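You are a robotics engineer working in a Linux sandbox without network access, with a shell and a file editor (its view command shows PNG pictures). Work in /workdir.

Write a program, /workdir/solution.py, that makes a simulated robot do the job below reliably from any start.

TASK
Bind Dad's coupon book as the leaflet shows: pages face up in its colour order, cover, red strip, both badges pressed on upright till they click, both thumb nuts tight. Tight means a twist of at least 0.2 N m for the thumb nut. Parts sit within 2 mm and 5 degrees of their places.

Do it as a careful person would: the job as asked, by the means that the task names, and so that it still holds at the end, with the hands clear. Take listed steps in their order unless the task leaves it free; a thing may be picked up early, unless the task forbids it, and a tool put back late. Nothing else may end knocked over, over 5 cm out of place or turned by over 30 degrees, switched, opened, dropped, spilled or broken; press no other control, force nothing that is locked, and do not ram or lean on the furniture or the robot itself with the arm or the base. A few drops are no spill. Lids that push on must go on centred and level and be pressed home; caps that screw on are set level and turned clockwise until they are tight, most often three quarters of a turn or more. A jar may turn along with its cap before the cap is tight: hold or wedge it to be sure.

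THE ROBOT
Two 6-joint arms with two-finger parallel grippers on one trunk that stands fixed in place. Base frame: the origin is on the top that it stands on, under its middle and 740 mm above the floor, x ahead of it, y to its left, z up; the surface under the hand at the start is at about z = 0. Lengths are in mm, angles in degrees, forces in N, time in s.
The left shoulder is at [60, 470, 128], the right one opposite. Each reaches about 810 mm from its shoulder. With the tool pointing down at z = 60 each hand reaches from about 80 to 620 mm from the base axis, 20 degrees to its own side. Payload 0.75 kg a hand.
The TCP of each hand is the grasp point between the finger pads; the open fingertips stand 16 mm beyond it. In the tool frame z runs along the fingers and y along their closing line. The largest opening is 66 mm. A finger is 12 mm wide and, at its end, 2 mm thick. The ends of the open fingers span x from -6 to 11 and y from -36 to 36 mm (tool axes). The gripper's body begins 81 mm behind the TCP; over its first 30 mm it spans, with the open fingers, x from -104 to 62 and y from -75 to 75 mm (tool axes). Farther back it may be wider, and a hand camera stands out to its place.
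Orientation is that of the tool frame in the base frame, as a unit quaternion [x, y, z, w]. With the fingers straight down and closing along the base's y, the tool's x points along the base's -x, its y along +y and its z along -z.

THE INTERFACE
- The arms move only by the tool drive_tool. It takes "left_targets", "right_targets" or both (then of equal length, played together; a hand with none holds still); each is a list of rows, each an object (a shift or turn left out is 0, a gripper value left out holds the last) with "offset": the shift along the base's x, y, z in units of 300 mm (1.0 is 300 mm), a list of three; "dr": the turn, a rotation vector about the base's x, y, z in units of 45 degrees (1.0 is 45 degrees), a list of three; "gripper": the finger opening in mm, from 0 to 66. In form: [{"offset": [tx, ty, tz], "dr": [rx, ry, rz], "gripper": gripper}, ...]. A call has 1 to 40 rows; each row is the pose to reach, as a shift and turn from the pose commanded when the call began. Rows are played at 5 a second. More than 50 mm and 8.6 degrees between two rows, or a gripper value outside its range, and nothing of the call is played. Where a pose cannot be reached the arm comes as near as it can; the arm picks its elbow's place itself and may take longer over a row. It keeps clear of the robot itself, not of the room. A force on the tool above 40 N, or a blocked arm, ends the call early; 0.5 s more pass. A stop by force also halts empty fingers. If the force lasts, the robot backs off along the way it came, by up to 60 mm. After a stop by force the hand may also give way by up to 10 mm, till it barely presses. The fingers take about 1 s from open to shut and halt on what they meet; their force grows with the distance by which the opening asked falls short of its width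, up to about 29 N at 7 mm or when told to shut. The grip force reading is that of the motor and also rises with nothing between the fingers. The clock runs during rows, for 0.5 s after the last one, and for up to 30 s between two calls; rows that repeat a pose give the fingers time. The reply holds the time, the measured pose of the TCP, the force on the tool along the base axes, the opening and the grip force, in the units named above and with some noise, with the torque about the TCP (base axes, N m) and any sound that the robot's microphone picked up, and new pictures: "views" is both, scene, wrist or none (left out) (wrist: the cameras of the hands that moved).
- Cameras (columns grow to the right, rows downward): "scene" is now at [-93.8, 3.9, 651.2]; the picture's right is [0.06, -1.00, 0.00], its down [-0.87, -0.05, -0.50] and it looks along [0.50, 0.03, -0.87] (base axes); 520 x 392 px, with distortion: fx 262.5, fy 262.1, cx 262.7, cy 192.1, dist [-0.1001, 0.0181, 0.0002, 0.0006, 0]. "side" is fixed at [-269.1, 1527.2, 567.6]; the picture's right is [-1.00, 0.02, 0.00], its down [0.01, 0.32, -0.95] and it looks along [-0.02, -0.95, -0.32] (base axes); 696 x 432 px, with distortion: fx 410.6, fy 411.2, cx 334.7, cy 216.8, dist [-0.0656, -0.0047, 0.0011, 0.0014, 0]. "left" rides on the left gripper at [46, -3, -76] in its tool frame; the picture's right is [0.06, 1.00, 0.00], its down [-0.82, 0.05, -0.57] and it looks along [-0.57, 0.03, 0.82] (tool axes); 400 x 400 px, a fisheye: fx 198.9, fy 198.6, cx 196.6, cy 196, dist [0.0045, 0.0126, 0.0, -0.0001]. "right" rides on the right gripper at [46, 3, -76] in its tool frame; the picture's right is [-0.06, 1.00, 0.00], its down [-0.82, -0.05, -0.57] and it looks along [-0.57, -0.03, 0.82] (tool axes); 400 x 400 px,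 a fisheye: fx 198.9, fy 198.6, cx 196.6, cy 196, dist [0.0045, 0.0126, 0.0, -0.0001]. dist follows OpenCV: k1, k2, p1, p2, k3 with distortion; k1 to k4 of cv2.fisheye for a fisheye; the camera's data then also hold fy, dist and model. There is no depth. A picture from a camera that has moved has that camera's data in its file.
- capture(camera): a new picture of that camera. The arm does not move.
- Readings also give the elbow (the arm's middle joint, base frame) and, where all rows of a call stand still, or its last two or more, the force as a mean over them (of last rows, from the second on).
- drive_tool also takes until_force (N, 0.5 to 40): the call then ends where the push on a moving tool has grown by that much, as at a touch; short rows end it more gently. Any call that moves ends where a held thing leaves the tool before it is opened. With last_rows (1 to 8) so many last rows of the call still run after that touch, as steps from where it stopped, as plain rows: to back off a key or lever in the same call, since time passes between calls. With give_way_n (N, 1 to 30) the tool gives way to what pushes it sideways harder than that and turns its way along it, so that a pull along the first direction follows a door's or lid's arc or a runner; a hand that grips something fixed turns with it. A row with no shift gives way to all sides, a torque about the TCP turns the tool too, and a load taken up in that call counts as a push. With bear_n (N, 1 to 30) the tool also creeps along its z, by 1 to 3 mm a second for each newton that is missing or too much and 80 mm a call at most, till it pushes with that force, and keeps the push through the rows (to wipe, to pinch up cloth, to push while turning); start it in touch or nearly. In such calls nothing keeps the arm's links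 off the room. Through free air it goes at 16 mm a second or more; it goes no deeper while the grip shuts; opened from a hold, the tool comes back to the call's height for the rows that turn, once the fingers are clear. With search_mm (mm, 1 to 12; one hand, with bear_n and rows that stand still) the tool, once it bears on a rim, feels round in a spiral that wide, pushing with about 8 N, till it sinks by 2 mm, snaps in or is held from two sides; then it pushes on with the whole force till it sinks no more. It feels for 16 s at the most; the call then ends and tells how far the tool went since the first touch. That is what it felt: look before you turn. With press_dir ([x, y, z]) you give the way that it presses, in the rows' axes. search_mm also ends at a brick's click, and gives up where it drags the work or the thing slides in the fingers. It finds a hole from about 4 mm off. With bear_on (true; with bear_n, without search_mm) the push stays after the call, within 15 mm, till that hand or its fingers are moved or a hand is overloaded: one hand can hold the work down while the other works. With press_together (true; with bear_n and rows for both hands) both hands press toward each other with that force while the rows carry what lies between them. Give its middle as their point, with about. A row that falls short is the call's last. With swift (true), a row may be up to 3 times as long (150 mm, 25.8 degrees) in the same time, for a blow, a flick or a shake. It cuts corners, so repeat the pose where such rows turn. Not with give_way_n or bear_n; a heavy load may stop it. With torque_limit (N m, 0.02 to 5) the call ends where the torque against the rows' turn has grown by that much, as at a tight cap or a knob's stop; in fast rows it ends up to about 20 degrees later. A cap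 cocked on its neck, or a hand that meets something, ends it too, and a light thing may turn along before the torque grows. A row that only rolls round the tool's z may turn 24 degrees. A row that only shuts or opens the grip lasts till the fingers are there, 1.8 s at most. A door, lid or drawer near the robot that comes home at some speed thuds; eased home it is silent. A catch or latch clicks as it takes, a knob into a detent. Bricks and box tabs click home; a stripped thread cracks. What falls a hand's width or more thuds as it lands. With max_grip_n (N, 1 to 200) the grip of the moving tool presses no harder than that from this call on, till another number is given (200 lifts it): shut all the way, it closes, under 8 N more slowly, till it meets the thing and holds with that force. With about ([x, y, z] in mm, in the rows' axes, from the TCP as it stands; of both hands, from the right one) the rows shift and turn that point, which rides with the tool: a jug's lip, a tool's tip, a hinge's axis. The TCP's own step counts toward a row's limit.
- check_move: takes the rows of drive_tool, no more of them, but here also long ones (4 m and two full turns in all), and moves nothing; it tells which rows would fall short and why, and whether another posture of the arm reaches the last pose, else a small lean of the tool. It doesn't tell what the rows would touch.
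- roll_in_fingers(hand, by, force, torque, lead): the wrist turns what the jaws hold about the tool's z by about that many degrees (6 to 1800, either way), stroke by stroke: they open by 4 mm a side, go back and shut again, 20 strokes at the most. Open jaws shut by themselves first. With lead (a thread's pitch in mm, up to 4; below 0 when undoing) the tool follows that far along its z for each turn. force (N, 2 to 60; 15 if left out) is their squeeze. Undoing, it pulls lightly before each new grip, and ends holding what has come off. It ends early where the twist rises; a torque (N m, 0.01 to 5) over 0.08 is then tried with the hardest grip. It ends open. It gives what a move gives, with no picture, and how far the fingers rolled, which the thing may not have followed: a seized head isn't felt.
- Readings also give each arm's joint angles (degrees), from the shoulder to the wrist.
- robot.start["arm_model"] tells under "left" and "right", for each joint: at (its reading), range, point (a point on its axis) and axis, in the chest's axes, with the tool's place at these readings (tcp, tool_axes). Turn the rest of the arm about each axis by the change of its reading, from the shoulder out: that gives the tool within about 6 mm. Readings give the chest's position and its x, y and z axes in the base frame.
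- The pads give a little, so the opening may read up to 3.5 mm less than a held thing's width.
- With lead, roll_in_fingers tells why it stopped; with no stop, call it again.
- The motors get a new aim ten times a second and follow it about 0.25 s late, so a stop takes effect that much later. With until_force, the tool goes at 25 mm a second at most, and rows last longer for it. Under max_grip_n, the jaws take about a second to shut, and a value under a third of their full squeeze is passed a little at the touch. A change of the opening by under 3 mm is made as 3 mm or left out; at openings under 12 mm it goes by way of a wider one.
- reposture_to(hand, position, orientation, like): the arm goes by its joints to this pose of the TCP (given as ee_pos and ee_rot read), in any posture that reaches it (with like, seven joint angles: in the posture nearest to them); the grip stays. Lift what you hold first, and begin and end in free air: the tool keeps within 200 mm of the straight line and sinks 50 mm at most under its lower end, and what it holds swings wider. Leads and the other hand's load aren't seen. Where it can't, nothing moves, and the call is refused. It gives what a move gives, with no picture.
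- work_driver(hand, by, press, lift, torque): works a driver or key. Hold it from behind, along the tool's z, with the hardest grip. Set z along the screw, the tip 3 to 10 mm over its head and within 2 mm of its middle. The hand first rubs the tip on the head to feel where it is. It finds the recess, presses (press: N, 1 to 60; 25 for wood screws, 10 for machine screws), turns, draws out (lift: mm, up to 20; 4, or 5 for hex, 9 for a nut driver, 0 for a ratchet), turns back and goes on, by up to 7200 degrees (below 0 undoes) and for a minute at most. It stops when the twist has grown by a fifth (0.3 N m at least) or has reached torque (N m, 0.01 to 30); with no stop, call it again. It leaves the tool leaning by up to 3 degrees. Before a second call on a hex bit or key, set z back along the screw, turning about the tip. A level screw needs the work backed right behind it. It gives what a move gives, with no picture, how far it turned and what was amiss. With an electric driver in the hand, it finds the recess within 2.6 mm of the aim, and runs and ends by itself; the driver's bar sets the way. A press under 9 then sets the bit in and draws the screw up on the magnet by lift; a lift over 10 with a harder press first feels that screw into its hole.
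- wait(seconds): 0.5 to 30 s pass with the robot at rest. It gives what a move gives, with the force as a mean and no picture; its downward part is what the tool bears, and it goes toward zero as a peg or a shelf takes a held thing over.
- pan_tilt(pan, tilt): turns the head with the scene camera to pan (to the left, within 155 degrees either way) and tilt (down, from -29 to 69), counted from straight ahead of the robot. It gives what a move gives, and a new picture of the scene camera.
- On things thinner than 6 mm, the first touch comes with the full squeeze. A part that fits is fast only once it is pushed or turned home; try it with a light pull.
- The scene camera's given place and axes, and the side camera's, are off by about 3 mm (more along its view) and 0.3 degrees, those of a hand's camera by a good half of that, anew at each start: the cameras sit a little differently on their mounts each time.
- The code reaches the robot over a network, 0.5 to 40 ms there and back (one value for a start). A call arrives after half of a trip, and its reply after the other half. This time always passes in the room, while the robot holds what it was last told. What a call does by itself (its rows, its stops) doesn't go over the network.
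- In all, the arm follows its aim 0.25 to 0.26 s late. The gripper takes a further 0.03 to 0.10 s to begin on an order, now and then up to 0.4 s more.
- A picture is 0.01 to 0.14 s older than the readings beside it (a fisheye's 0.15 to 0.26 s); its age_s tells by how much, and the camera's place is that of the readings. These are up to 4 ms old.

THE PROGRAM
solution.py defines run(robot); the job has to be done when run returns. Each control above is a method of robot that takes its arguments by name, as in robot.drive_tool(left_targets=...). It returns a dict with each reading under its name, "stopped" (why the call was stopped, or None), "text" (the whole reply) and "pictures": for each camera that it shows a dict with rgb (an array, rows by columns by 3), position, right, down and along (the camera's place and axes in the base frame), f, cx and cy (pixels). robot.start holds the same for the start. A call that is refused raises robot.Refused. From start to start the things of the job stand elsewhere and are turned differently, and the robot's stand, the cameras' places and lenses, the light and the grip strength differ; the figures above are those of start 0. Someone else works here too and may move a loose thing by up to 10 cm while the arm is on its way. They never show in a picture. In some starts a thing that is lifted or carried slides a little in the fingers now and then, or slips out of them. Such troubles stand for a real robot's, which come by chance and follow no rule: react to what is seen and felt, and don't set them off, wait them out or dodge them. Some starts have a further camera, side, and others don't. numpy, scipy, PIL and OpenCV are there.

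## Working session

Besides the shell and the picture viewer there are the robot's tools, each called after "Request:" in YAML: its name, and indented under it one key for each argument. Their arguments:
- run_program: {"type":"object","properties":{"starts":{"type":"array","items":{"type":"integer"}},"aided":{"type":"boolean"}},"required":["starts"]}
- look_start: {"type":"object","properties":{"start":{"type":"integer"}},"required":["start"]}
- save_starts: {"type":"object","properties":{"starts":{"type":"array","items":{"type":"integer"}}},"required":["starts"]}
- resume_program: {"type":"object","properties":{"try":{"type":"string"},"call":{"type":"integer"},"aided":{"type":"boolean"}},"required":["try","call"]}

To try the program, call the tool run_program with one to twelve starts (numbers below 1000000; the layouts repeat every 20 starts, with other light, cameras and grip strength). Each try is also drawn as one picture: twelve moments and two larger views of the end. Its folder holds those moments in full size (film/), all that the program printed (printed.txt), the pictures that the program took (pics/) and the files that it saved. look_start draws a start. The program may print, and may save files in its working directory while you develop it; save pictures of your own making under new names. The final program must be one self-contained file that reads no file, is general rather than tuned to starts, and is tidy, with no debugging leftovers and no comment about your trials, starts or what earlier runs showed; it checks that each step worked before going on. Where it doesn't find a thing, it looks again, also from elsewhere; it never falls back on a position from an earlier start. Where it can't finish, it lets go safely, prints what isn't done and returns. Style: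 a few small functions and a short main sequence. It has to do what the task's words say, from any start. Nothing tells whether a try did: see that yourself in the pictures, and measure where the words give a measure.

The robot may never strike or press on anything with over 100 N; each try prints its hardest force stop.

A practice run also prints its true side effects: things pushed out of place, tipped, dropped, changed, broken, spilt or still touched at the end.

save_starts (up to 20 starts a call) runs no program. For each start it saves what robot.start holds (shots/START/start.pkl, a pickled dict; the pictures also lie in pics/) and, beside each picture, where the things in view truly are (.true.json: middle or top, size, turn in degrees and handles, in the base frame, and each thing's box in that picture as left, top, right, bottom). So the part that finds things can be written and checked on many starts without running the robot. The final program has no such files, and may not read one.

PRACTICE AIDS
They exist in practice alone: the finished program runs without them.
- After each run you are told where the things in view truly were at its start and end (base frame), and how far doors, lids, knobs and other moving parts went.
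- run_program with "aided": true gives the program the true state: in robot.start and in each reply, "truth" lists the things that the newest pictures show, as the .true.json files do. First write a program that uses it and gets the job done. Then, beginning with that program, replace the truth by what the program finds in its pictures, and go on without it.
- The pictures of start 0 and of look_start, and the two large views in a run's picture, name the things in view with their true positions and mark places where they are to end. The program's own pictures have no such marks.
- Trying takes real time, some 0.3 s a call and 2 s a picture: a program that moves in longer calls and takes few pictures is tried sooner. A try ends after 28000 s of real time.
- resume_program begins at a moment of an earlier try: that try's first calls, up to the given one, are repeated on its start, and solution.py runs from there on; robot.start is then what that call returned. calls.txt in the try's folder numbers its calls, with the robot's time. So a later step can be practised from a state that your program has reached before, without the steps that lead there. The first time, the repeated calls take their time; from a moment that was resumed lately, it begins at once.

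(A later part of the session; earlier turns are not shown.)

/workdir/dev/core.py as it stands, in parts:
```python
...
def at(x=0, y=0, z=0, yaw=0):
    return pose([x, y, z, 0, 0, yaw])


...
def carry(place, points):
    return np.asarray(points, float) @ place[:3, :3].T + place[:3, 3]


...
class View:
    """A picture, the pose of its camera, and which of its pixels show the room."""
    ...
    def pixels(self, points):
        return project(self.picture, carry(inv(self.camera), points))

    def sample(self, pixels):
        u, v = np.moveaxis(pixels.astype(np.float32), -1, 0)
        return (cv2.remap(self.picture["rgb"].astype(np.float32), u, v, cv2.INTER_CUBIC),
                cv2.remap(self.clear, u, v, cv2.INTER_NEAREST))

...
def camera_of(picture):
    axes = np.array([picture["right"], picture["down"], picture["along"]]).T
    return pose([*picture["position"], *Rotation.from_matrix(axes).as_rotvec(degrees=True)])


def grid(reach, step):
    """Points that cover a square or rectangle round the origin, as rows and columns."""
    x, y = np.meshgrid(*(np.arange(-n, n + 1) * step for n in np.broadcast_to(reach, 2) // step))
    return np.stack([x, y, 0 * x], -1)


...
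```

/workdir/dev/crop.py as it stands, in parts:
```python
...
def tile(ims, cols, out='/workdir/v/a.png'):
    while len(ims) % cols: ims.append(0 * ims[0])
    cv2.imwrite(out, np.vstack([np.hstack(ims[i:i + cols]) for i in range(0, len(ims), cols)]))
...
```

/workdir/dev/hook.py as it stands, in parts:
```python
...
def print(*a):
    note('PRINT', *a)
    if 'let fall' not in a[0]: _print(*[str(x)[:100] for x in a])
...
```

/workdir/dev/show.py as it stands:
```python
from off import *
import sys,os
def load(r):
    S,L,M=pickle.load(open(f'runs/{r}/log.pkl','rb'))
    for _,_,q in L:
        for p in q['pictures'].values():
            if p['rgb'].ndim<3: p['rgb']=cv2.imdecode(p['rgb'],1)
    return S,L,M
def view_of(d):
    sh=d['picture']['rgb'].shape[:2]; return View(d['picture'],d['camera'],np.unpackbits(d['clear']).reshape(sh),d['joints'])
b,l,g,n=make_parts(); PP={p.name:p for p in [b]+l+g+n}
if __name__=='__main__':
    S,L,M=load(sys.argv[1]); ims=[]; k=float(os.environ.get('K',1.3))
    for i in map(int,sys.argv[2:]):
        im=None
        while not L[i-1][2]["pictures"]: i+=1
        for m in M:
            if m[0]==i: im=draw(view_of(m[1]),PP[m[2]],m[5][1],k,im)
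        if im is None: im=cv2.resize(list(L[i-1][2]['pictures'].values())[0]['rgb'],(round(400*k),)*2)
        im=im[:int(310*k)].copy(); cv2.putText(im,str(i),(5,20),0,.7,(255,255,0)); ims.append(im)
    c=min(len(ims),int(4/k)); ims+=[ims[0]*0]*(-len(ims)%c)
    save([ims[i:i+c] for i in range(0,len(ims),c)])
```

```bash
cd /workdir; cat > dev/wb.py <<'EOF'
from show import *
import glob, json, re
np.set_printoptions(precision=2, suppress=True, linewidth=200)
def starts():
    out = {int(f.split('/')[1]): pickle.load(open(f, 'rb'))['pictures'] for f in glob.glob('shots/*/start.pkl')}
    if os.path.exists('dev/starts.pkl'): out.update(pickle.load(open('dev/starts.pkl', 'rb')))
    for f in glob.glob('runs/0*/log.pkl'):
        s = int(re.search(r'start(\d+)', f)[1])
        if s not in out:
            try: p = pickle.load(open(f, 'rb'))[0]['pictures']
            except Exception: continue
            if 'scene' in p and 'rgb' in p['left']: out[s] = p
    pickle.dump(out, open('dev/starts.pkl', 'wb')); return dict(sorted(out.items()))
def truth(s):
    T = []
    for f in glob.glob(f'shots/{s % 20}/pics/*.true.json'): T += [t for t in json.load(open(f))['things'] if not any(t.get('centre') == u.get('centre') for u in T)]
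    return T
def tone(rgb):
    log = np.log(np.maximum(rgb, 0) + 10.); return np.stack([log[..., 0] - log[..., 1], log[..., 2] - log[..., 1], log.mean(-1)], -1)
def vw(p): return View(p, camera_of(p), np.ones(p['rgb'].shape[:2], np.uint8))
EOF
PYTHONPATH=$PYTHONPATH:dev python3 - <<'EOF'
from wb import *
P=starts(); print(len(P))
R={c:[] for c in ('scene','left','right')}
for s,pp in P.items():
    T=truth(s)
    pages=[t for t in T if t['name']=='coupon page']; white=max((t for t in pages if t['centre'][1]>0),key=lambda t:t['centre'][0])
    tray=[t for t in T if t['name']=='page tray'][0]; tray2=[t for t in T if t['name']=='cover tray'][0]
    for c in R:
        v=vw(pp[c]); t=tone(pp[c]['rgb'][::3,::3].reshape(-1,3).astype(float))
        m=np.array([-0.22,-0.06,4.5])
        for r in (0.2,0.15,0.1,0.1): m=np.median(t[(norm((t-m)[:,:2],axis=1)<r)&(t[:,2]>4)],0)
        share=np.mean(norm((t-m)[:,:2],axis=1)<0.07)
        f=lambda pl,g:np.median(tone(v.sample(v.pixels(carry(pl,grid(g,2))))[0]).reshape(-1,3),0)
        tr=tray if c!='right' else tray2
        R[c].append([*m,*f(at(*tr['centre'][:2],6,tr['yaw'])@at(*((70,-90) if c!='right' else (-70,-105))),10),*f(at(*white['centre'],white['yaw'])@at(0,15),(30,8)),share,s])
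for c in R:
    A=np.array(R[c]); print(c,'mat tray white share'); print(np.percentile(A[:,:10],[0,10,50,90,100],axis=0))
    print(' minus mat'); print(np.percentile(A[:,3:9]-np.tile(A[:,:3],2),[0,10,50,90,100],axis=0)); print(A[A[:,-1]==107])
EOF
```

```text
78
scene mat tray white share
[[-0.32 -0.12  4.25  0.01 -0.27  4.72 -0.09 -0.    4.94  0.07]
 [-0.28 -0.09  4.37  0.05 -0.21  4.83 -0.06  0.03  5.05  0.07]
 [-0.24 -0.05  4.49  0.09 -0.16  4.97 -0.02  0.06  5.18  0.1 ]
 [-0.2  -0.01  4.66  0.11 -0.13  5.1   0.01  0.1   5.31  0.12]
 [-0.04  0.08  5.04  0.17 -0.03  5.17  0.06  0.19  5.45  0.39]]
 minus mat
[[ 0.07 -0.27 -0.18 -0.01 -0.01  0.1 ]
 [ 0.32 -0.13  0.43  0.22  0.11  0.61]
 [ 0.33 -0.11  0.49  0.23  0.12  0.7 ]
 [ 0.34 -0.09  0.53  0.23  0.12  0.75]
 [ 0.35 -0.08  0.55  0.24  0.12  0.78]]
[[ -0.32   0.08   4.45   0.01  -0.03   4.99  -0.09   0.19   5.12   0.1  107.  ]]
left mat tray white share
[[-0.3  -0.13  4.37 -0.05 -0.62  2.3  -0.12 -0.2   3.36  0.02]
 [-0.27 -0.1   4.44  0.04 -0.19  4.93 -0.02 -0.03  3.59  0.08]
 [-0.24 -0.05  4.56  0.08 -0.15  5.07  0.02  0.02  3.82  0.12]
 [-0.19 -0.02  4.75  0.12 -0.1   5.24  0.07  0.07  5.15  0.14]
 [-0.07  0.12  5.32  0.24  0.    5.32  0.18  0.1   5.35  0.39]]
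 minus mat
[[ 0.07 -0.61 -2.21  0.03 -0.08 -1.53]
 [ 0.3  -0.11  0.39  0.22  0.02 -1.04]
 [ 0.32 -0.09  0.51  0.26  0.08 -0.77]
 [ 0.33 -0.07  0.55  0.29  0.11  0.61]
 [ 0.39  0.03  0.6   0.33  0.12  0.75]]
[[ -0.23  -0.04   4.49   0.07  -0.12   5.08   0.05  -0.01   3.93   0.11 107.  ]]
right mat tray white share
[[-0.31 -0.13  4.3   0.   -0.27  2.3  -0.04 -0.15  2.3   0.02]
 [-0.27 -0.1   4.46  0.05 -0.19  4.74 -0.02  0.    2.3   0.08]
 [-0.24 -0.05  4.6   0.08 -0.14  5.    0.    0.    2.3   0.12]
 [-0.21 -0.01  4.72  0.11 -0.11  5.17  0.    0.07  5.15  0.16]
 [-0.08  0.1   4.87  0.14  0.    5.3   0.1   0.1   5.37  0.36]]
 minus mat
[[ 0.08 -0.23 -2.57  0.08 -0.1  -2.57]
 [ 0.31 -0.11  0.23  0.21  0.01 -2.37]
 [ 0.32 -0.09  0.46  0.24  0.07 -2.17]
 [ 0.33 -0.08  0.5   0.27  0.12  0.6 ]
 [ 0.38  0.01  0.52  0.31  0.17  0.75]]
[[ -0.23  -0.05   4.44   0.09  -0.14   4.94  -0.     0.06   4.97   0.13 107.  ]]
```

```bash
cd /workdir && ls && ls dev src runs | head -100 && cat dev/wb.py && cat src/p1.py src/p2.py
```

```text
dev
old
pics
runs
shots
solution.py
src
start0
v
dev:
E.pkl
a1.py
a10.py
a11.py
a2.py
a3.pkl
a3.py
a4.py
a5.py
a6.py
a7.py
a8.py
a9.py
aim.py
arm0.py
b1.py
ba.pkl
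build.sh
cal0.pkl
cal1.pkl
cal2.pkl
cal3.pkl
core.py
crop.py
e1.py
e2.py
e3.py
ed.py
final.sh
heads.pkl
hook.py
kin.py
leafstat.py
lifts.py
meas.pkl
mont.py
moved.py
n.sh
nutt.py
off.py
old
ov.py
ov2.py
p2_old.py
pics.py
replay.py
resume.py
retwist.py
rolls.sh
sheet.py
show.py
slips.py
st.py
starts.pkl
state.py
t1.py
t10.py
t11.py
t12.py
t13.py
t14.py
t15.py
t16.py
t17.py
t18.py
t19.py
t2.py
t20.py
t21.py
t22.py
t23.py
t24.py
t25.py
t26.py
t27.py
t28.py
t29.py
t3.py
t30.py
t31.py
t32.py
t33.py
t34.py
t35.py
t4.py
t5.py
t6.py
t7.py
t8.py
t9.py
tr.py
tt.py
tw.py
v2.py
vis.py
wb.py
x1.py
x2.py
x3.py
from show import *
import glob, json, re
np.set_printoptions(precision=2, suppress=True, linewidth=200)
def starts():
    out = {int(f.split('/')[1]): pickle.load(open(f, 'rb'))['pictures'] for f in glob.glob('shots/*/start.pkl')}
    if os.path.exists('dev/starts.pkl'): out.update(pickle.load(open('dev/starts.pkl', 'rb')))
    for f in glob.glob('runs/0*/log.pkl'):
        s = int(re.search(r'start(\d+)', f)[1])
        if s not in out:
            try: p = pickle.load(open(f, 'rb'))[0]['pictures']
            except Exception: continue
            if 'scene' in p and 'rgb' in p['left']: out[s] = p
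    pickle.dump(out, open('dev/starts.pkl', 'wb')); return dict(sorted(out.items()))
def truth(s):
    T = []
    for f in glob.glob(f'shots/{s % 20}/pics/*.true.json'): T += [t for t in json.load(open(f))['things'] if not any(t.get('centre') == u.get('centre') for u in T)]
    return T
def tone(rgb):
    log = np.log(np.maximum(rgb, 0) + 10.); return np.stack([log[..., 0] - log[..., 1], log[..., 2] - log[..., 1], log.mean(-1)], -1)
def vw(p): return View(p, camera_of(p), np.ones(p['rgb'].shape[:2], np.uint8))
"""Bind the coupon book: six pages, cover, strip, two badges and two thumb nuts.

The head camera finds the flat parts. Each arm then works out its own errors from
hand-camera pictures of them, and measures every part again before, while and after
it handles it. Poses are 4x4 matrices in the base frame, in mm and degrees. A part's
pose is that of the middle of its top face, a hand's that of its fingertips, z up.
"""
from contextlib import suppress
from dataclasses import dataclass, replace

import cv2
import numpy as np
from numpy.linalg import inv, norm
from scipy.spatial.transform import Rotation


class Trouble(Exception):
    """A step did not work."""


# ---------------------------------------------------------------- geometry

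def pose(six):
    """Pose(s) from a shift and a rotation vector."""
    six = np.array(six, float)
    matrix = np.tile(np.eye(4), six.shape[:-1] + (1, 1))
    matrix[..., :3, :3] = Rotation.from_rotvec(six[..., 3:], degrees=True).as_matrix()
    matrix[..., :3, 3] = six[..., :3]
    return matrix


def at(x=0, y=0, z=0, yaw=0):
    return pose([x, y, z, 0, 0, yaw])


def gap(to, start):
    """Shift and rotation vector that lead from one pose to another."""
    turn = Rotation.from_matrix((to @ inv(start))[..., :3, :3]).as_rotvec(degrees=True)
    return np.concatenate([to[..., :3, 3] - start[..., :3, 3], turn], -1)


def yaw_of(place):
    return np.degrees(np.arctan2(place[1, 0], place[0, 0]))


def level(place):
    return at(*place[:3, 3], yaw_of(place))


def carry(place, points):
    return np.asarray(points, float) @ place[:3, :3].T + place[:3, 3]


def unit(vectors):
    return vectors / norm(vectors, axis=-1, keepdims=True)


def adjust(errors, values, spread, scales):
    """Robust least squares, for values that are expected within spread of zero."""
    prior = np.asarray(spread, float) ** -2
    for scale in scales:
        now = errors(values)
        slope = np.array([errors(values + step) - now for step in np.eye(len(values)) / 1e3]) * 1e3
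        weighted = slope / (1 + (now / scale) ** 2)
        values = values - np.linalg.solve(weighted @ slope.T + np.diag(prior),
                                          weighted @ now + prior * values)
    return values


# ------------------------------------------------------------------- parts

def rectangle(length, width):
    return np.array([(-1, -1), (1, -1), (1, 1), (-1, 1)]) * (length / 2, width / 2)


def rosette(radii):
    """Polygon with corners at these distances from its middle, the first one along x."""
    angle = np.linspace(0, 2 * np.pi, len(radii), endpoint=False)
    return np.c_[np.cos(angle), np.sin(angle)] * np.array(radii)[:, None]


BADGE, NUT, BORE = rosette([11] * 36), rosette([12.8] * 36), rosette([2.8] * 12)
STAR = rosette([8, 3.3] * 5)
LOBE = np.array([(5.5, 1.5), (6, 3), (5.7, 4.8), (4.7, 6), (3.2, 6.7), (1.6, 6.6), (0, 5.6)])
HEART = np.vstack([(4.1, 0), LOBE, (-5.6, 0), LOBE[::-1] * (1, -1)])
PAGE_ORDER = "red", "orange", "yellow", "green", "blue", "white"
TABLE, TRAY, RACK, STUD_TOP, POST_TOP = 0, 6, 18, 33, 47
POSTS = (-45, 20), (45, 20)
HUB = 5     # how far the hub stands out under the head of a nut


@dataclass(eq=False)
class Part:
    name: str
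    colour: str
    outline: np.ndarray
    thickness: float
    rest: float                 # height of what it is laid out on
    seat: np.ndarray            # its place in the book, whose spine is toward y and tabs toward x
    symmetry: float = 180       # the turn after which its shape repeats
    mark: np.ndarray = None     # outline of the emblem or hole of a small part, upright along x
    tint: tuple = None          # how the mark differs from the face in red, green and blue
    place: np.ndarray = None    # where it was last seen
    astray: bool = False        # there has been trouble with it since it was last picked up
    upset: bool = False         # it does not lie face up, and its place is only that of its middle
    fast: bool = False          # it has clicked on, or has been turned onto its thread

    @property
    def width(self):
        return np.ptp(self.outline[:, 1])

    @property
    def gape(self):
        """An opening of the fingers that clears the part."""
        return min(self.width + 10, 66)

    @property
    def small(self):
        return self.mark is not None

    @property
    def broad(self):
        return self.width > 50

    @property
    def propped(self):
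        """Whether a sheet leans more steeply than it can while its posts are through it."""
        return self.broad and abs(self.place[2, 1]) > np.sin(np.radians(27))

    @property
    def plain(self):
        """The same part, to be known by its colour alone."""
        return replace(self, tint=(0, 0, 0), symmetry=1) if self.small else self

    @property
    def travel(self):
        """How far above its seat the part meets the tip of its posts or stud."""
        return (STUD_TOP if "badge" in self.name else POST_TOP) + self.thickness - self.seat[2, 3]

    def lift(self, seat):
        """How far above a seat the part is at its highest hole."""
        holes = [(0, 0, 0)] if self.small else [(x, y - self.seat[1, 3], 0) for x, y in POSTS]
        return carry(self.place, holes)[:, 2].max() - seat[2, 3]

    def askew(self, seat):
        return abs((gap(self.place, seat)[5] + self.symmetry / 2) % self.symmetry - self.symmetry / 2)

    def corners(self, margin=0):
        flat = self.outline + margin * np.sign(self.outline)
        return carry(self.place, np.pad(flat, ((0, 0), (0, 1))))


def make_parts():
    board = Part("back board", "black", rectangle(152, 58), 8, TABLE, at(6, 0, 8))
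    leaves = [Part(colour + " page", colour, rectangle(140, 58), 3, RACK, at(z=11 + 3 * index))
              for index, colour in enumerate(PAGE_ORDER)]
    leaves += [Part("cover", "black", rectangle(140, 58), 3, RACK, at(z=29)),
               Part("strip", "red", rectangle(140, 16), 5, RACK, at(0, 20, 34))]
    badges = [Part("star badge", "yellow", BADGE, 9, TRAY, at(-54, -12, 38, 90), 72, STAR, (1, -1, 0)),
              Part("heart badge", "red", BADGE, 9, TRAY, at(54, -12, 38, 90), 360, HEART, (0, 1, 0))]
    nuts = [Part(name, "brass", NUT, 14, TRAY, at(*post, 48), 1, BORE, (-1, 0, 0))
            for name, post in zip(("first thumb nut", "second thumb nut"), POSTS)]
    return board, leaves, badges, nuts


class Book:
    """The parts that are in place, and those that are not yet."""

    def __init__(self, parts):
        self.bound, self.loose = [], parts
        self.site = at(235, np.mean([part.place[1, 3] for part in parts if not part.small]) / 4, 0, 180)

    @property
    def sheets(self):
        return [part for part in self.bound if not part.small]

    @property
    def fittings(self):
        return [part for part in self.bound if part.small]

    def under(self, part):
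        return next(sheet for sheet in self.sheets if sheet.seat[2, 3] == part.seat[2, 3] - part.thickness)

    def mask(self, view, wanted):
        """Keep the badges and nuts that are on from being taken for another part."""
        for part in self.fittings:
            if part is not wanted:
                view.hide(np.vstack([part.corners(2), part.corners(2) - (0, 0, part.thickness)]))

    def seat(self, part, sheet=None):
        """Where a part belongs, going by where a sheet, or else the top one, was last seen."""
        if not self.bound:
            return self.site @ part.seat
        sheet = sheet or self.sheets[-1]
        return level(sheet.place) @ inv(sheet.seat) @ part.seat


# ------------------------------------------------------------------ vision

# log(red / green), log(blue / green) and log(brightness) of things, plain and with sheen
COLOURS = {
    "red": [(1.05, 0.03, 4.2), (0.84, 0, 4.4), (0.5, 0.05, 4.85)],
    "orange": [(0.47, -0.78, 4.6), (0.42, -0.58, 4.95)],
    "yellow": [(0.11, -0.95, 4.7), (0.1, -0.58, 5.2)],
    "green": [(-0.55, -0.6, 4.5), (-0.36, -0.38, 4.9)],
    "blue": [(-0.62, 0.4, 4.8), (-0.4, 0.33, 5.1)],
    "white": [(-0.02, 0.06, 4.9), (-0.02, 0.06, 5.25)],
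    "black": [(-0.02, 0.08, 3.8), (0, 0.1, 4.3)],
    "brass": [(0.23, -0.82, 4.1), (0.17, -0.77, 4.9)],
    "mat": [(-0.25, -0.07, 4.35), (-0.18, -0.05, 4.85)],
    "wood": [(0.12, -0.22, 4.2), (0.08, -0.14, 4.9), (0.25, -0.36, 4.7)],
}
LOOK_ALIKES = {"brass": ["yellow", "orange"], "yellow": ["brass"], "orange": ["brass"], "black": ["white"]}
TABLE_EDGE, LEAFLET = -70, 515      # parts are looked for between these, not among the printed ones


def likeness(rgb, colour):
    """From 1 where pixels clearly have this colour to -1 where they clearly have another."""
    log = np.log(np.maximum(rgb, 0) + 10)
    tone = np.stack([log[..., 0] - log[..., 1], log[..., 2] - log[..., 1], log.mean(-1)], -1)
    own, other = (np.min([norm((tone - sample) * (1, 1, 0.3), axis=-1)
                          for name in names for sample in COLOURS[name]], 0)
                  for names in ([colour], set(COLOURS) - {colour, *LOOK_ALIKES.get(colour, [])}))
    return np.clip(3 * (other - own) / (other + own), -1, 1)


@dataclass
class View:
    """A picture, the pose of its camera, and which of its pixels show the room."""
    picture: dict
    camera: np.ndarray
    clear: np.ndarray
    joints: np.ndarray = None

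    def pixels(self, points):
        return project(self.picture, carry(inv(self.camera), points))

    def sample(self, pixels):
        u, v = np.moveaxis(pixels.astype(np.float32), -1, 0)
        return (cv2.remap(self.picture["rgb"].astype(np.float32), u, v, cv2.INTER_CUBIC),
                cv2.remap(self.clear, u, v, cv2.INTER_NEAREST))

    def hide(self, corners):
        cv2.fillConvexPoly(self.clear, cv2.convexHull(self.pixels(corners).round().astype(np.int32)), 0)


def project(picture, points):
    """Pixels of points that are given in the camera's frame."""
    off_axis, k = norm(points[..., :2], axis=-1, keepdims=True) + 1e-9, picture["dist"]
    r = np.arctan2(off_axis, points[..., 2:])
    if picture["model"] != "fisheye":
        r = np.tan(r)
    bent = points[..., :2] / off_axis * (r + k[0] * r ** 3 + k[1] * r ** 5)
    return bent * (picture["f"], picture["fy"]) + (picture["cx"], picture["cy"])


def camera_of(picture):
    axes = np.array([picture["right"], picture["down"], picture["along"]]).T
    return pose([*picture["position"], *Rotation.from_matrix(axes).as_rotvec(degrees=True)])


def grid(reach, step):
    """Points that cover a square or rectangle round the origin, as rows and columns."""
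    x, y = np.meshgrid(*(np.arange(-n, n + 1) * step for n in np.broadcast_to(reach, 2) // step))
    return np.stack([x, y, 0 * x], -1)


def stencil(polygon, yaw, reach, step):
    """How much of each cell of a grid a turned polygon covers."""
    cells = 2 * (reach // step) + 1
    fine = np.zeros((cells * 5,) * 2, np.float32)
    corners = polygon @ at(yaw=yaw)[:2, :2].T * 5 / step + len(fine) // 2
    cv2.fillPoly(fine, [corners.round().astype(np.int32)], 1)
    return cv2.resize(fine, (cells, cells), interpolation=cv2.INTER_AREA)


def spot(view, part, near, reach):
    """The rough pose of what looks most like the part within reach of a pose."""
    step, half = (1, 18) if part.small else (2, 90)
    points, inner = grid(np.add(reach, half), step), slice(half // step, -half // step)
    rgb, clear = view.sample(view.pixels(carry(near, points)))
    ahead = carry(near, points)[..., 0]
    clear[(ahead < TABLE_EDGE) | (ahead > LEAFLET)] = 0
    colour = (likeness(rgb, part.colour) * clear).astype(np.float32)
    if part.small:
        shade = (np.log(rgb[10:-10, 10:-10].clip(0) + 10) @ part.tint).astype(np.float32)
    matches = []
    for yaw in np.arange(-part.symmetry / 2, part.symmetry / 2, 12 if part.small else 3):
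        inside = stencil(part.outline, yaw, half, step)
        beside = (cv2.dilate(inside, np.ones((13, 13))) - inside) * (grid(half, step) @ at(yaw=yaw)[:3, 1] > 0)
        scores = np.minimum(*(cv2.matchTemplate(colour, inside / inside.sum() - side / side.sum(), cv2.TM_CCORR)
                              for side in (beside, np.flip(beside)))) / 2
        if part.small:
            mark = stencil(part.mark, yaw, half - 10, step)
            shape = cv2.matchTemplate(shade, mark, cv2.TM_CCOEFF_NORMED)
            strength = cv2.matchTemplate(shade, mark, cv2.TM_CCOEFF) / mark.sum()
            scores = (scores + np.minimum(shape, 6 * strength) * clear[inner, inner]) / 2
        _, score, _, (column, row) = cv2.minMaxLoc(scores)
        matches.append((score, *points[inner, inner][row, column], yaw))
    return near @ at(*max(matches)[1:])


def rim(polygon):
    """Points along a polygon, equally many on each side, and its outward direction at each."""
    points, outward, count = [], [], 120 // len(polygon)
    for start, side in zip(polygon, np.roll(polygon, -1, 0) - polygon):
        shares = np.linspace(0, 1, min(count, int(norm(side) / 2) + 1) + 2)[1:-1]
        points += [(*(start + side * share), 0) for share in shares]
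        outward += [(side[1], -side[0], 0)] * len(shares)
    return np.array(points), unit(np.array(outward))


class Edges:
    """Where the edges of a thing truly run, looked for across the expected ones by reach pixels.

    A good edge is sharp, is no thin printed line, and is where the thing's colour ends.
    """

    def __init__(self, view, place, points, outward, colour, reach):
        pixels = view.pixels(carry(place, points))
        along = unit(view.pixels(carry(place, points + np.cross(outward, (0, 0, 0.1)))) - pixels)
        across, steps = along[:, ::-1] * (1, -1), np.arange(-reach - 5, reach + 5, 0.25)
        path = pixels[:, None] + across[:, None] * steps[:, None]
        rgb, clear = zip(*(view.sample(path + along[:, None] * side) for side in (-1, 0, 1)))
        rgb, clear = np.mean(rgb, 0), np.all(clear, 0)
        sharp = norm(fall(rgb, 3, 3), axis=2)
        lasting = np.minimum(norm(fall(rgb, 10, 10), axis=2), norm(fall(rgb, 5, 8 + reach), axis=2))
        like = likeness(rgb, colour)
        merit = (np.tanh(np.minimum(sharp, lasting) / 30)
                 + 0.4 * np.minimum(fall(like, 5, 5), fall(like, 5, 8 + reach)))
        before, after = np.roll(sharp, 1, 1), np.roll(sharp, -1, 1)
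        peaks = (sharp > np.maximum(before, after)) & (merit > 0.3) & (abs(steps) <= reach) & clear
        exact = np.where(peaks, steps + (after - before) / (2 * sharp - before - after).clip(1e-6) / 8, 100)
        found = exact[np.arange(len(points)), (100 * peaks + merit - 0.7 * (steps / reach) ** 2).argmax(1)]
        shown = clear[:, abs(steps) <= 3].all(1)
        self.view, self.points, self.across = view, points[shown], across[shown]
        self.pixels = (pixels + across * found[:, None])[shown]

    def misses(self, place):
        """By how many pixels the edges of the thing at this place miss those that were found."""
        return ((self.view.pixels(carry(place, self.points)) - self.pixels) * self.across).sum(1)


def fall(rows, behind, ahead):
    return np.roll(rows, behind, 1) - np.roll(rows, -ahead, 1)


def trace(view, part, place, reach):
    """The part's edges that show crisply: its mark, and its rim where the side below is hidden."""
    points, outward = rim(part.outline)
    far = (((inv(place) @ view.camera)[:3, 3] - points) * outward).sum(1) < 0
    edges = [(points[far], outward[far])] + ([rim(part.mark[::-1])] if part.small else [])
    return Edges(view, place, *np.concatenate(edges, 1), part.colour, reach)


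def refine(view, part, guess, spread):
    """Fit the part's edges to the picture. Gives the share of them that fit, and the pose."""
    fits = []
    for reaches in (4, 3, 2), (12, 8, 4, 2):
        change = np.zeros(6)
        for reach in reaches:
            edges = trace(view, part, guess @ pose(change), reach)
            change = adjust(lambda six: edges.misses(guess @ pose(six)),
                            change, spread, (reach / 2, reach / 4, reach / 6))
        place = guess @ pose(change)
        fits.append(((abs(edges.misses(place)) < 1).sum() / max(len(edges.points), 30), place))
    return max(fits, key=lambda fit: fit[0])
```

```bash
cd /workdir && cat src/p3.py src/p4.py
```

```text
# -------------------------------------------------------------------- arms

REAL_JOINTS = [0, 1, 3, 4, 5, 6]
TIPS = pose([0, 0, 16, 0, 180, 0])                    # the hand's frame in the tool's
DRAG = np.array([0.11, 0.7, 0.5, 0.18, 0.2, 0.2])     # how far friction holds each joint back
MOST_LEAD = np.array([1, 2, 2, 1.5, 2.5, 1.5])        # no joint sags farther than this
RUN_UP = np.array([1.2, -1.8, -1.6, 2, 2, 2])         # the joints' way into an exact stop
FINGER = np.array([(-13, -2, -1), (3, -2, -1), (-13, 4, -1), (-26, 22, 51),
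                   (-33, 60, 71), (28, -2, 66), (28, 0, 91), (28, 60, 91)])
# Likely size of an arm's errors: its stand, its joints' zeros, their sag, its camera's mount
ERROR_SPREAD = np.array([[6, 6, 6, 0.5, 0.5, 0.5], [3] * 6, [0.05, 0.3, 0.3, 0.05, 0.2, 0.05],
                         [2, 2, 3, 0.35, 0.25, 0.25]])
CRUISE = 70
STIFFNESS = 0.8     # N for each mm by which the hand is held off its aim


def solve(target, joints, model):
    """The joint angles near the given ones that bring a model's hand to a pose, or None."""
    for _ in range(30):
        error = gap(target, model(joints + np.eye(7, 6, -1) / 1e3))
        if abs(error[0]).max() < 1e-3:
            return joints
        step = np.linalg.lstsq((error[0] - error[1:]).T * 1e3, error[0], rcond=None)[0]
        joints = joints + step * min(1, 15 / abs(step).max())
    return None


class Arm:
    """One arm with its gripper and camera, and a model of where they truly are."""

    def __init__(self, robot, hand):
        self.robot, self.hand, self.side = robot, hand, 1 if hand == "left" else -1
        model, chest = robot.start["arm_model"][hand], np.array(robot.start["chest position"])
        self.zero, self.range, points, axes = (np.array(model[key], float)[REAL_JOINTS]
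                                               for key in ("at", "range", "point", "axis"))
        self.shoulder = points[1] + chest
        self.rest = at(*self.shoulder[:2], 214) @ at(240)
        self.twists = np.zeros((6, 4, 4))
        self.twists[:, :3, :3] = np.cross(np.eye(3), unit(axes)[:, None])
        self.twists[:, :3, 3] = np.cross(points + chest, unit(axes))
        turn = Rotation.from_matrix(np.transpose(model["tool_axes"]))
        self.home = pose([*(model["tcp"] + chest), *turn.as_rotvec(degrees=True)]) @ TIPS
        self.errors, self.drag, self.lead = np.zeros((4, 6)), np.zeros(6), np.zeros(6)
        self.read(robot.start)
        self.goal, self.aim = self.joints, level(self.place) @ inv(TIPS)
        self.mount = inv(self.place) @ camera_of(robot.start["pictures"][hand])
        self.held = None        # pose of the part in the fingers, in the hand's frame
        self.torques = [0.1]    # what the wrist has read while it turned, mostly its own friction
        self.clicks, self.other = 0, None

    def nominal(self, joints):
        """The hand's pose as the robot reads it."""
        place = np.eye(4)
        for twist, angle in zip(self.twists, np.radians(joints - self.zero).T[..., None, None]):
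            place = place @ (np.eye(4) + np.sin(angle) * twist + (1 - np.cos(angle)) * twist @ twist)
        return place @ self.home

    def actual(self, joints):
        """The hand's pose with the arm's errors."""
        stand, zeros, sag, _ = self.errors
        return pose(stand) @ self.nominal(joints + zeros + sag * (80 - joints[..., 2:3]) / 40)

    def posture(self, place):
        """Rough joint angles for a pose with the fingers down."""
        x, y, _ = place[:3, 3] - self.shoulder
        swing = np.degrees(np.arctan2(-self.side * y, x))
        return np.array([swing, 10, 80, 0, 90, (swing + self.side * yaw_of(place) + 180) % 360 - 180])

    def joints_for(self, place):
        joints = solve(place, self.posture(place), self.actual)
        if joints is None or np.any(joints != joints.clip(*(self.range + (4, -4)).T)):
            raise Trouble(f"{place[:3, 3].round()} is out of the {self.hand} arm's reach")
        return joints

    def distance(self, part):
        return norm(part.place[:2, 3] - self.shoulder[:2])

    def wrist(self, place):
        """How far anticlockwise of its middle the wrist is at a pose."""
        return self.side * self.posture(place)[5]

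    def handiest(self, place):
        """A pose or its half turn, whichever needs less roll of the wrist."""
        return place @ at(yaw=180 * (abs(self.wrist(place)) > 90))

    def read(self, reply):
        self.reply, self.opening = reply, reply[self.hand + "_opening"]
        turn = Rotation.from_quat(reply[self.hand + "_ee_rot"]).as_rotvec(degrees=True)
        coarse = np.array(reply[self.hand + "_joint angles"])[REAL_JOINTS]
        fine = solve(pose([*reply[self.hand + "_ee_pos"], *turn]) @ TIPS, coarse, self.nominal)
        self.joints = coarse if fine is None else fine

    @property
    def place(self):
        return self.actual(self.joints)

    @property
    def push(self):
        return self.reply[self.hand + "_ft_force"][2]

    def camera(self, joints):
        return self.actual(joints) @ self.mount @ pose(self.errors[3])

    def look(self):
        """Take a picture, with the fingers and the lens's rim masked out."""
        self.play([self.goal], views="wrist")
        picture = self.reply["pictures"][self.hand]
        view = View(picture, self.camera(self.joints), np.zeros(picture["rgb"].shape[:2], np.uint8),
                    self.joints)
        cv2.circle(view.clear, (round(picture["cx"]), round(picture["cy"])), 214, 1, -1)
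        for side in (1, -1):
            view.hide(carry(self.place, (FINGER + (0, self.opening / 2, 0)) * (1, side, 1)))
        return view

    def look_from(self, place):
        """Take a picture with open fingers from a pose, or from as near to it as the arm reaches."""
        out = (place[:3, 3] - self.shoulder)[:2]
        self.travel(at(*unit(out) * np.clip(norm(out), 170, 600 - place[2, 3] / 2) - out) @ place, gripper=66)
        return self.look()

    def play(self, path, gripper=None, moving=True, **options):
        """Take the joints along a path, aiming ahead of each by its drag and by its lead."""
        for first in range(0, len(path), 40):
            start, rows = self.aim, []
            for joints in path[first:first + 40]:
                self.drag = np.clip(self.drag + 2 * moving * (joints - self.goal), -DRAG, DRAG)
                self.goal, self.aim = joints, self.nominal(joints + self.drag + self.lead) @ inv(TIPS)
                step = gap(self.aim, start)
                rows.append({"offset": list(step[:3] / 300), "dr": list(step[3:] / 45)})
            if gripper is not None:
                rows[0]["gripper"] = gripper
            try:
                self.read(self.robot.drive_tool(**{self.hand + "_targets": rows}, **options))
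            except self.robot.Refused as refusal:
                self.goal, self.aim, self.lead = self.joints, start, np.zeros(6)
                raise Trouble(refusal) from refusal
            heard = str(self.reply.get("heard"))
            self.clicks += heard.count("snap") + heard.count("click") - heard.count("pop")
            if stop := self.reply["stopped"]:
                self.other.read(self.reply)
                for arm in self, self.other:
                    arm.goal, arm.aim = arm.joints, arm.nominal(arm.joints) @ inv(TIPS)
                raise Trouble(stop.split(";")[0])
            if "out of reach" in self.reply["text"]:
                self.goal = self.joints
                self.learn(0)

    def learn(self, share):
        """Allow for this share of the last miss in the moves to come: by the lead, and beyond that by the aim."""
        miss = share * (self.goal - self.joints)
        self.goal, self.lead = self.goal - miss, np.clip(self.lead + miss, -MOST_LEAD, MOST_LEAD)
        self.aim = self.nominal(self.goal + self.drag + self.lead) @ inv(TIPS)

    def stay(self, joints):
        """Keep to some joint angles while the wrist works: friction lets go then, so aim against the drift."""
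        self.goal, self.drag, self.lead = joints, np.zeros(6), self.lead + joints - self.joints

    def line(self, start, target, stride):
        """Joint angles along a straight way of the hand, with the wrist kept in its range."""
        origin, end = self.actual(start)[:3, 3], self.joints_for(target)
        tenths = self.actual(np.linspace(start, end, 11))
        swing = max(*abs(end - start), *norm(gap(tenths[1:], tenths[:-1])[:, 3:], axis=1) * 10)
        count = int(max(norm(target[:3, 3] - origin) / stride, swing / 7)) + 1
        path = []
        for share in np.arange(1, count + 1) / count:
            joints = start + share * (end - start)
            place = self.actual(joints)
            place[:3, 3] = origin + share * (target[:3, 3] - origin)
            straight = solve(place, joints, self.actual)
            path.append(joints if straight is None else straight)
        return path

    def move(self, *targets, stride=22, **options):
        path = [self.goal]
        for target in targets:
            path += self.line(path[-1], target, stride)
        self.play(path[1:] + path[-1:], **options)

    def rise(self, height, stride=4, **options):
        """Go straight up, or down if the height is below zero."""
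        self.move(at(z=height) @ self.actual(self.goal), stride=stride, **options)

    def travel(self, target, **options):
        """Go to a pose by a way that is above everything on the table."""
        ends = [at(z=CRUISE - place[2, 3]) @ place
                for place in (self.actual(self.goal), target) if place[2, 3] < CRUISE]
        self.move(*ends, target, **options)
        self.learn(0.5)

    def settle(self, target, within):
        """Stop exactly at a pose. Joints that stick make no small steps, so each try has a run-up."""
        self.move(target)
        joints = self.joints_for(target)
        for attempt in range(12):
            self.play([joints + RUN_UP * share
                       for share in (0.5, 1, 1, 0.6, 0.35, 0.2, 0.1, 0.04, 0, 0, 0)])
            x, y, z, *turn = gap(target, self.place)
            note("   settle", np.array([x, y, z, *turn]))
            if norm([x, y, z / 5, turn[2] * 0.8]) < within * (1 + attempt / 8):
                return
            if norm(self.reply[self.hand + "_ft_force"]) > 25:
                break
            self.learn(0.4 if attempt else 0.8)
        raise Trouble(f"the {self.hand} hand does not come to rest where it should")

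    def sink(self, height):
        """Go straight down to a height, or until something holds the hand up."""
        lags = []
        while (way := self.place[2, 3] - height) > 1.5:
            lags.append(gap(self.place, self.actual(self.goal))[2])
            note("   sink", way, lags[-1], self.push)
            if lags[-1] > lags[0] + 4.5 or self.push > 12:
                return
            self.rise(-min(way, 14), 3)

    def bear(self, force):
        """Press straight down with a force, by aiming beyond the touch the way that the joints give."""
        depth = (force - self.push) / STIFFNESS
        heights = self.actual(self.joints + np.eye(7, 6, -1) / 1e3)[:, 2, 3]
        slope = (heights[1:] - heights[0]) * 1e3
        end = self.goal - depth * slope / (slope @ slope)
        self.play(np.linspace(self.goal, end, int(abs(depth) / 4) + 2), moving=False)
        note("   bear", force, self.reply[self.hand + "_ft_force"], self.place[:3, 3])

    def ease(self):
        """Stop pressing, without lifting off."""
        if self.push > 7:
            self.play(np.linspace(self.goal, self.joints, 4), moving=False)
            note("   ease", self.reply[self.hand + "_ft_force"], self.place[:3, 3])

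    def roll(self, angle):
        """Turn the wrist clockwise."""
        end = self.goal - (0, 0, 0, 0, 0, self.side * angle)
        self.play([*np.linspace(self.goal, end, abs(angle) // 16 + 3)[1:], end])

    def twist(self, angle):
        """Turn what the fingers hold clockwise."""
        self.roll(angle)
        self.torques.append(self.reply[self.hand + "_torque"][2])

    @property
    def resistance(self):
        """The torque that the last twist met, without the wrist's own friction."""
        return self.torques[-1] - np.median(self.torques)

    def grip(self, opening):
        self.play([self.goal] * 4, gripper=opening)

    @property
    def parked(self):
        return norm(gap(self.place, self.rest)[:3]) < 40

    def park(self):
        if not self.parked:
            self.travel(self.rest)


# ----------------------------------------------------------- finding things

LYING = np.array([5, 5, 1, 0.3, 0.3, 10])       # leeway of a pose that is being refined
UNSURE = np.array([20, 20, 20, 6, 6, 10])
LEVEL = np.array([20, 20, 10, 0.3, 0.3, 10])
TABLE_MIDDLE, TABLE_REACH = (230, 0), (270, 620)
LAYOUT_MIDDLE, LAYOUT_REACH = (310, 0), (180, 560)      # the stretch ahead of the robot's feet
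PADS = np.array([(x, y, 0) for x in (-6, -4, -2) for y in (-33, 33)])


def calibrate(arm, views, parts):
    """Fit the arm's errors so that its views agree on the parts and on the open fingertips."""
    sightings = []
    for view in views:
        for index, part in enumerate(parts):
            if norm(part.place[:2, 3] - view.camera[:2, 3]) < 240:
                share, place = refine(view, part, spot(view, part, part.place, 70), UNSURE)
                if share > 0.7:
                    sightings.append((trace(view, part, place, 2), index))
        view.clear[:] = 1
        sightings.append((Edges(view, arm.actual(view.joints), PADS, unit(PADS * (0, -1, 0)), "black", 12), None))

    def errors(values):
        arm.errors = values[:24].reshape(4, 6)
        places = [part.place @ at(*shift) for part, shift in zip(parts, values[24:].reshape(-1, 4))]
        for view in views:
            view.camera = arm.camera(view.joints)
        return np.concatenate([edges.misses(arm.actual(edges.view.joints) if index is None else places[index])
                               for edges, index in sightings])

    spread = np.r_[ERROR_SPREAD.ravel(), (8, 8, 0.1, 3) * len(parts)]
    values = adjust(errors, 0 * spread, spread, (30, 20, 10, 5, 3, 2, 1, 1, 0.5, 0.5))
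    fitting = abs(errors(values)) < 1
    note("cal", arm.hand, len(sightings), len(fitting), fitting.mean(), arm.errors.ravel())
    return fitting.sum() > 600 and fitting.mean() > 0.6


def tour(arm, parts):
    """Views of the arm's side of the table and of its middle, with the hand turned every way."""
    side = arm.side
    x, y = np.mean([part.place[:2, 3] for part in parts if part.place[1, 3] * side > 0], 0)
    for place in (at(x, y, 190), at(x, y, 100, 80 * side), at(260, 60 * side, 150, 70 * side),
                  at(280, 0, 120), at(300, 60 * side, 130, -90 * side),
                  at(x - 30, y - 50 * side, 140, -175 * side), at(x, y, 100, -80 * side)):
        yield arm.look_from(place)


def head_view(robot):
    picture = robot.pan_tilt(pan=0, tilt=62)["pictures"]["scene"]
    return View(picture, camera_of(picture), np.ones(picture["rgb"].shape[:2], np.uint8))


def contrast(view, place):
    """How much print shows round a place."""
    return view.sample(view.pixels(carry(place, grid((30, 6), 1))))[0].std((0, 1)).sum()


def overview(view, parts):
    """Find the parts roughly. Of the two black ones, the cover is that with the print."""
    board, cover = (part for part in parts if part.colour == "black")
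    for order in parts, parts[1:] + parts[:1]:
        view.clear[:] = 1
        for part in order:
            place = spot(view, part, at(*LAYOUT_MIDDLE, part.rest + part.thickness), LAYOUT_REACH)
            part.place = at(*place[:3, 3]) if part.small else place
            view.hide(part.corners(8))
            note("scene", part.name, part.place)
        if contrast(view, cover.place) > contrast(view, board.place):
            return


def survey(arms, parts):
    """Find the parts, and let each arm learn its errors from the sheets."""
    sheets = [part for part in parts if not part.small]
    for arm in arms:
        arm.park()
    for arm in arms:
        for _ in range(3):
            overview(head_view(arm.robot), parts)
            learnt = calibrate(arm, list(tour(arm, sheets[1:])), sheets)
            arm.errors *= learnt
            arm.park()
            if learnt:
                break
        else:
            raise Trouble(f"the {arm.hand} hand's camera does not show the parts")


def sight(view, part, reach, spread, least=0.6):
    """Look for a part at and near its last place. If it shows clearly, note its place."""
    fits, planes = [], [part.place]
    if part.astray and part.broad and spread is UNSURE:     # it may lean on the posts
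        propped = at(*part.place[:2, 3], POST_TOP - part.width / 4, yaw_of(part.place))
        planes += [propped @ pose([0, 0, 0, lean, 0, 0]) for lean in (35, -35)]
    for guess in part.place, *(spot(view, part, plane, reach) for plane in planes):
        share, place = refine(view, part, guess, spread)
        rgb, clear = view.sample(view.pixels(carry(place, rim(0.8 * part.outline)[:1])))
        note("  see", part.name, (likeness(rgb, part.colour) * clear).mean(), share, place, gap(place, part.place))
        if share > least and (likeness(rgb, part.colour) * clear).sum() > -0.7 * clear.sum():
            fits.append((share, place))
    if fits:
        _, part.place = max(fits, key=lambda fit: fit[0])
    return bool(fits)


def right_way_round(views, part):
    """Of a sheet's pose and its half turn, that with the posts at the spine or the print below it."""
    def evidence(view, place):
        if part.name == "back board":
            tips = np.vstack([grid(2, 1) + (*post, POST_TOP - 3) for post in POSTS])
            rgb, clear = view.sample(view.pixels(carry(place @ inv(part.seat), tips)))
            return ((likeness(rgb, "brass") + 1) * clear).mean()
        return contrast(view, place @ at(0, -17 - part.seat[1, 3]))

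    note("  facing", [[round(float(evidence(view, place)), 2) for view in views] for place in (part.place, part.place @ at(yaw=180))])
    return max(part.place, part.place @ at(yaw=180), key=lambda place: sum(evidence(view, place) for view in views))


def blank(views, sheet):
    """Whether a sheet shows no print, as on its back."""
    low, high = sorted(sum(contrast(view, sheet.place @ at(0, y)) for view in views) for y in (-17, 17))
    return high < min(1.5 * low, 100)


def glimpse(views, part):
    """Look for a small part by its colour alone. If it shows in all views alike, note its middle."""
    last = at(*part.place[:3, 3])
    pixels = [view.pixels(spot(view, part.plain, last, 60)[:3, 3]) for view in views]

    def misses(shift):
        return np.ravel([view.pixels(last[:3, 3] + shift) for view in views]) - np.ravel(pixels)

    place = last @ at(*adjust(misses, np.zeros(3), (60, 60, 5), (50, 20, 10, 5, 5)))
    samples = [view.sample(view.pixels(carry(place, grid(7, 1)))) for view in views]
    note("  glimpse", part.name, place[:3, 3], misses((place - last)[:3, 3]), np.array([(likeness(rgb, part.colour) * clear).mean() for rgb, clear in samples]))
    if seen := np.mean([likeness(rgb, part.colour) * clear for rgb, clear in samples]) > 0.3:
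        part.place, part.upset = place, True
    return seen


def hub_up(view, nut):
    """Whether a slanting view shows the dark bore of a nut above its rim."""
    _, face = refine(view, replace(nut, mark=None), nut.place, LYING)
    low, high = (view.sample(view.pixels(carry(face @ at(z=z), grid(2, 1))))[0].mean() for z in (0, HUB))
    note("  hub", low, high)
    return high < low


def orient(arm, part, views, book):
    """Settle what a part's outline leaves open: which way round a sheet lies, which way up a nut."""
    if np.ptp(part.corners()[:, 2]) < 4:
        part.place = level(part.place)
    if part.astray and part.broad and part.name != "back board" and blank(views, part):
        raise Trouble(f"the {part.name} lies face down")
    if part.broad or part in book.sheets:
        part.place = right_way_round(views, part)
    part.upset = (part.colour == "brass" and part.place[2, 3] < POST_TOP - 3
                  and hub_up(arm.look_from(arm.handiest(part.place) @ at(-30, 0, 40)), part))
    if part.upset:
        part.place = at(*part.place[:3, 3]) @ at(z=-HUB)


def measure(arm, part, book):
    """Measure a part's pose in two views that cross. Tells whether it was near its last place."""
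    spread, views, sightings = LEVEL if part.small else UNSURE, [], []
    for yaw, shift in (90, 35), (0, 10), (45, 25), (135, 0):
        part.place = level(part.place)
        views.append(view := arm.look_from(arm.handiest(part.place @ at(yaw=yaw)) @ at(shift, 0, 55)))
        book.mask(view, part)
        if sight(view, part, 60, spread):
            sightings = sightings[-1:] + [trace(view, part, part.place, 2)]
        if len(sightings) == 2:
            def misses(six):
                return np.concatenate([edges.misses(part.place @ pose(six)) for edges in sightings])
            change = adjust(misses, np.zeros(6), spread, (10, 5, 2, 1, 0.5))
            note(" measured", part.name, np.mean(abs(misses(change)) < 1), (part.place @ pose(change))[:3, 3], yaw_of(part.place @ pose(change)), (part.place @ pose(change))[2, :2] * 57.3)
            if np.mean(abs(misses(change)) < 1) > (0.7 if part.small else 0.6):
                part.place = part.place @ pose(change)
                orient(arm, part, [edges.view for edges in sightings], book)
                return True
    if book.bound and book.sheets[-1].colour == part.colour:
        for view in views:
            view.hide(book.sheets[-1].corners(3))
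    return part.small and part in book.loose and not part.fast and glimpse(views, part)


def locate(arm, part, book):
    """Measure a part. If it has moved, look for it from higher up and with the head camera."""
    height = part.seat[2, 3] if part in book.bound else TRAY + part.thickness
    last = at(*part.place[:2, 3], height)
    others = book.loose if part in book.bound else book.loose + book.bound
    ruled_out = [other.corners(5) for other in others if other is not part]
    for attempt in range(6):
        scout = arm if arm.distance(part) < 640 else arm.other
        scout.other.park()
        found = measure(scout, part, book)
        arm.other.park()
        if found:
            return
        if attempt % 2:
            arm.park()
            view, near, reach = head_view(arm.robot), at(*TABLE_MIDDLE, height), TABLE_REACH
        else:
            view, near, reach = arm.look_from(arm.handiest(last @ at(z=170, yaw=30 * attempt))), last, 140
        for corners in ruled_out * (attempt != 2):
            view.hide(corners)
        part.place = spot(view, part if attempt < 4 else part.plain, near, reach)
        note("SEARCH", part.name, part.place)
        ruled_out.append(part.corners())
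    part.place = last
    raise Trouble(f"the {part.name} is not to be seen")


def locate_book(arm, book):
    """Measure the book by its top sheet, or by its badges once both are on."""
    if len(book.fittings) < 2:
        return locate(arm, book.sheets[-1], book)
    star, heart = book.fittings[:2]
    for badge in star, heart:
        locate(arm, badge, book)
    x, y = gap(heart.place, star.place)[:2]
    if abs(norm((x, y)) - norm(gap(heart.seat, star.seat))) > 6:
        raise Trouble("the book has moved")
    middle = at(*(star.place + heart.place)[:3, 3] / 2, np.degrees(np.arctan2(y, x)))
    for part in book.bound:
        part.place = middle @ at(*-(star.seat + heart.seat)[:3, 3] / 2) @ part.seat
```

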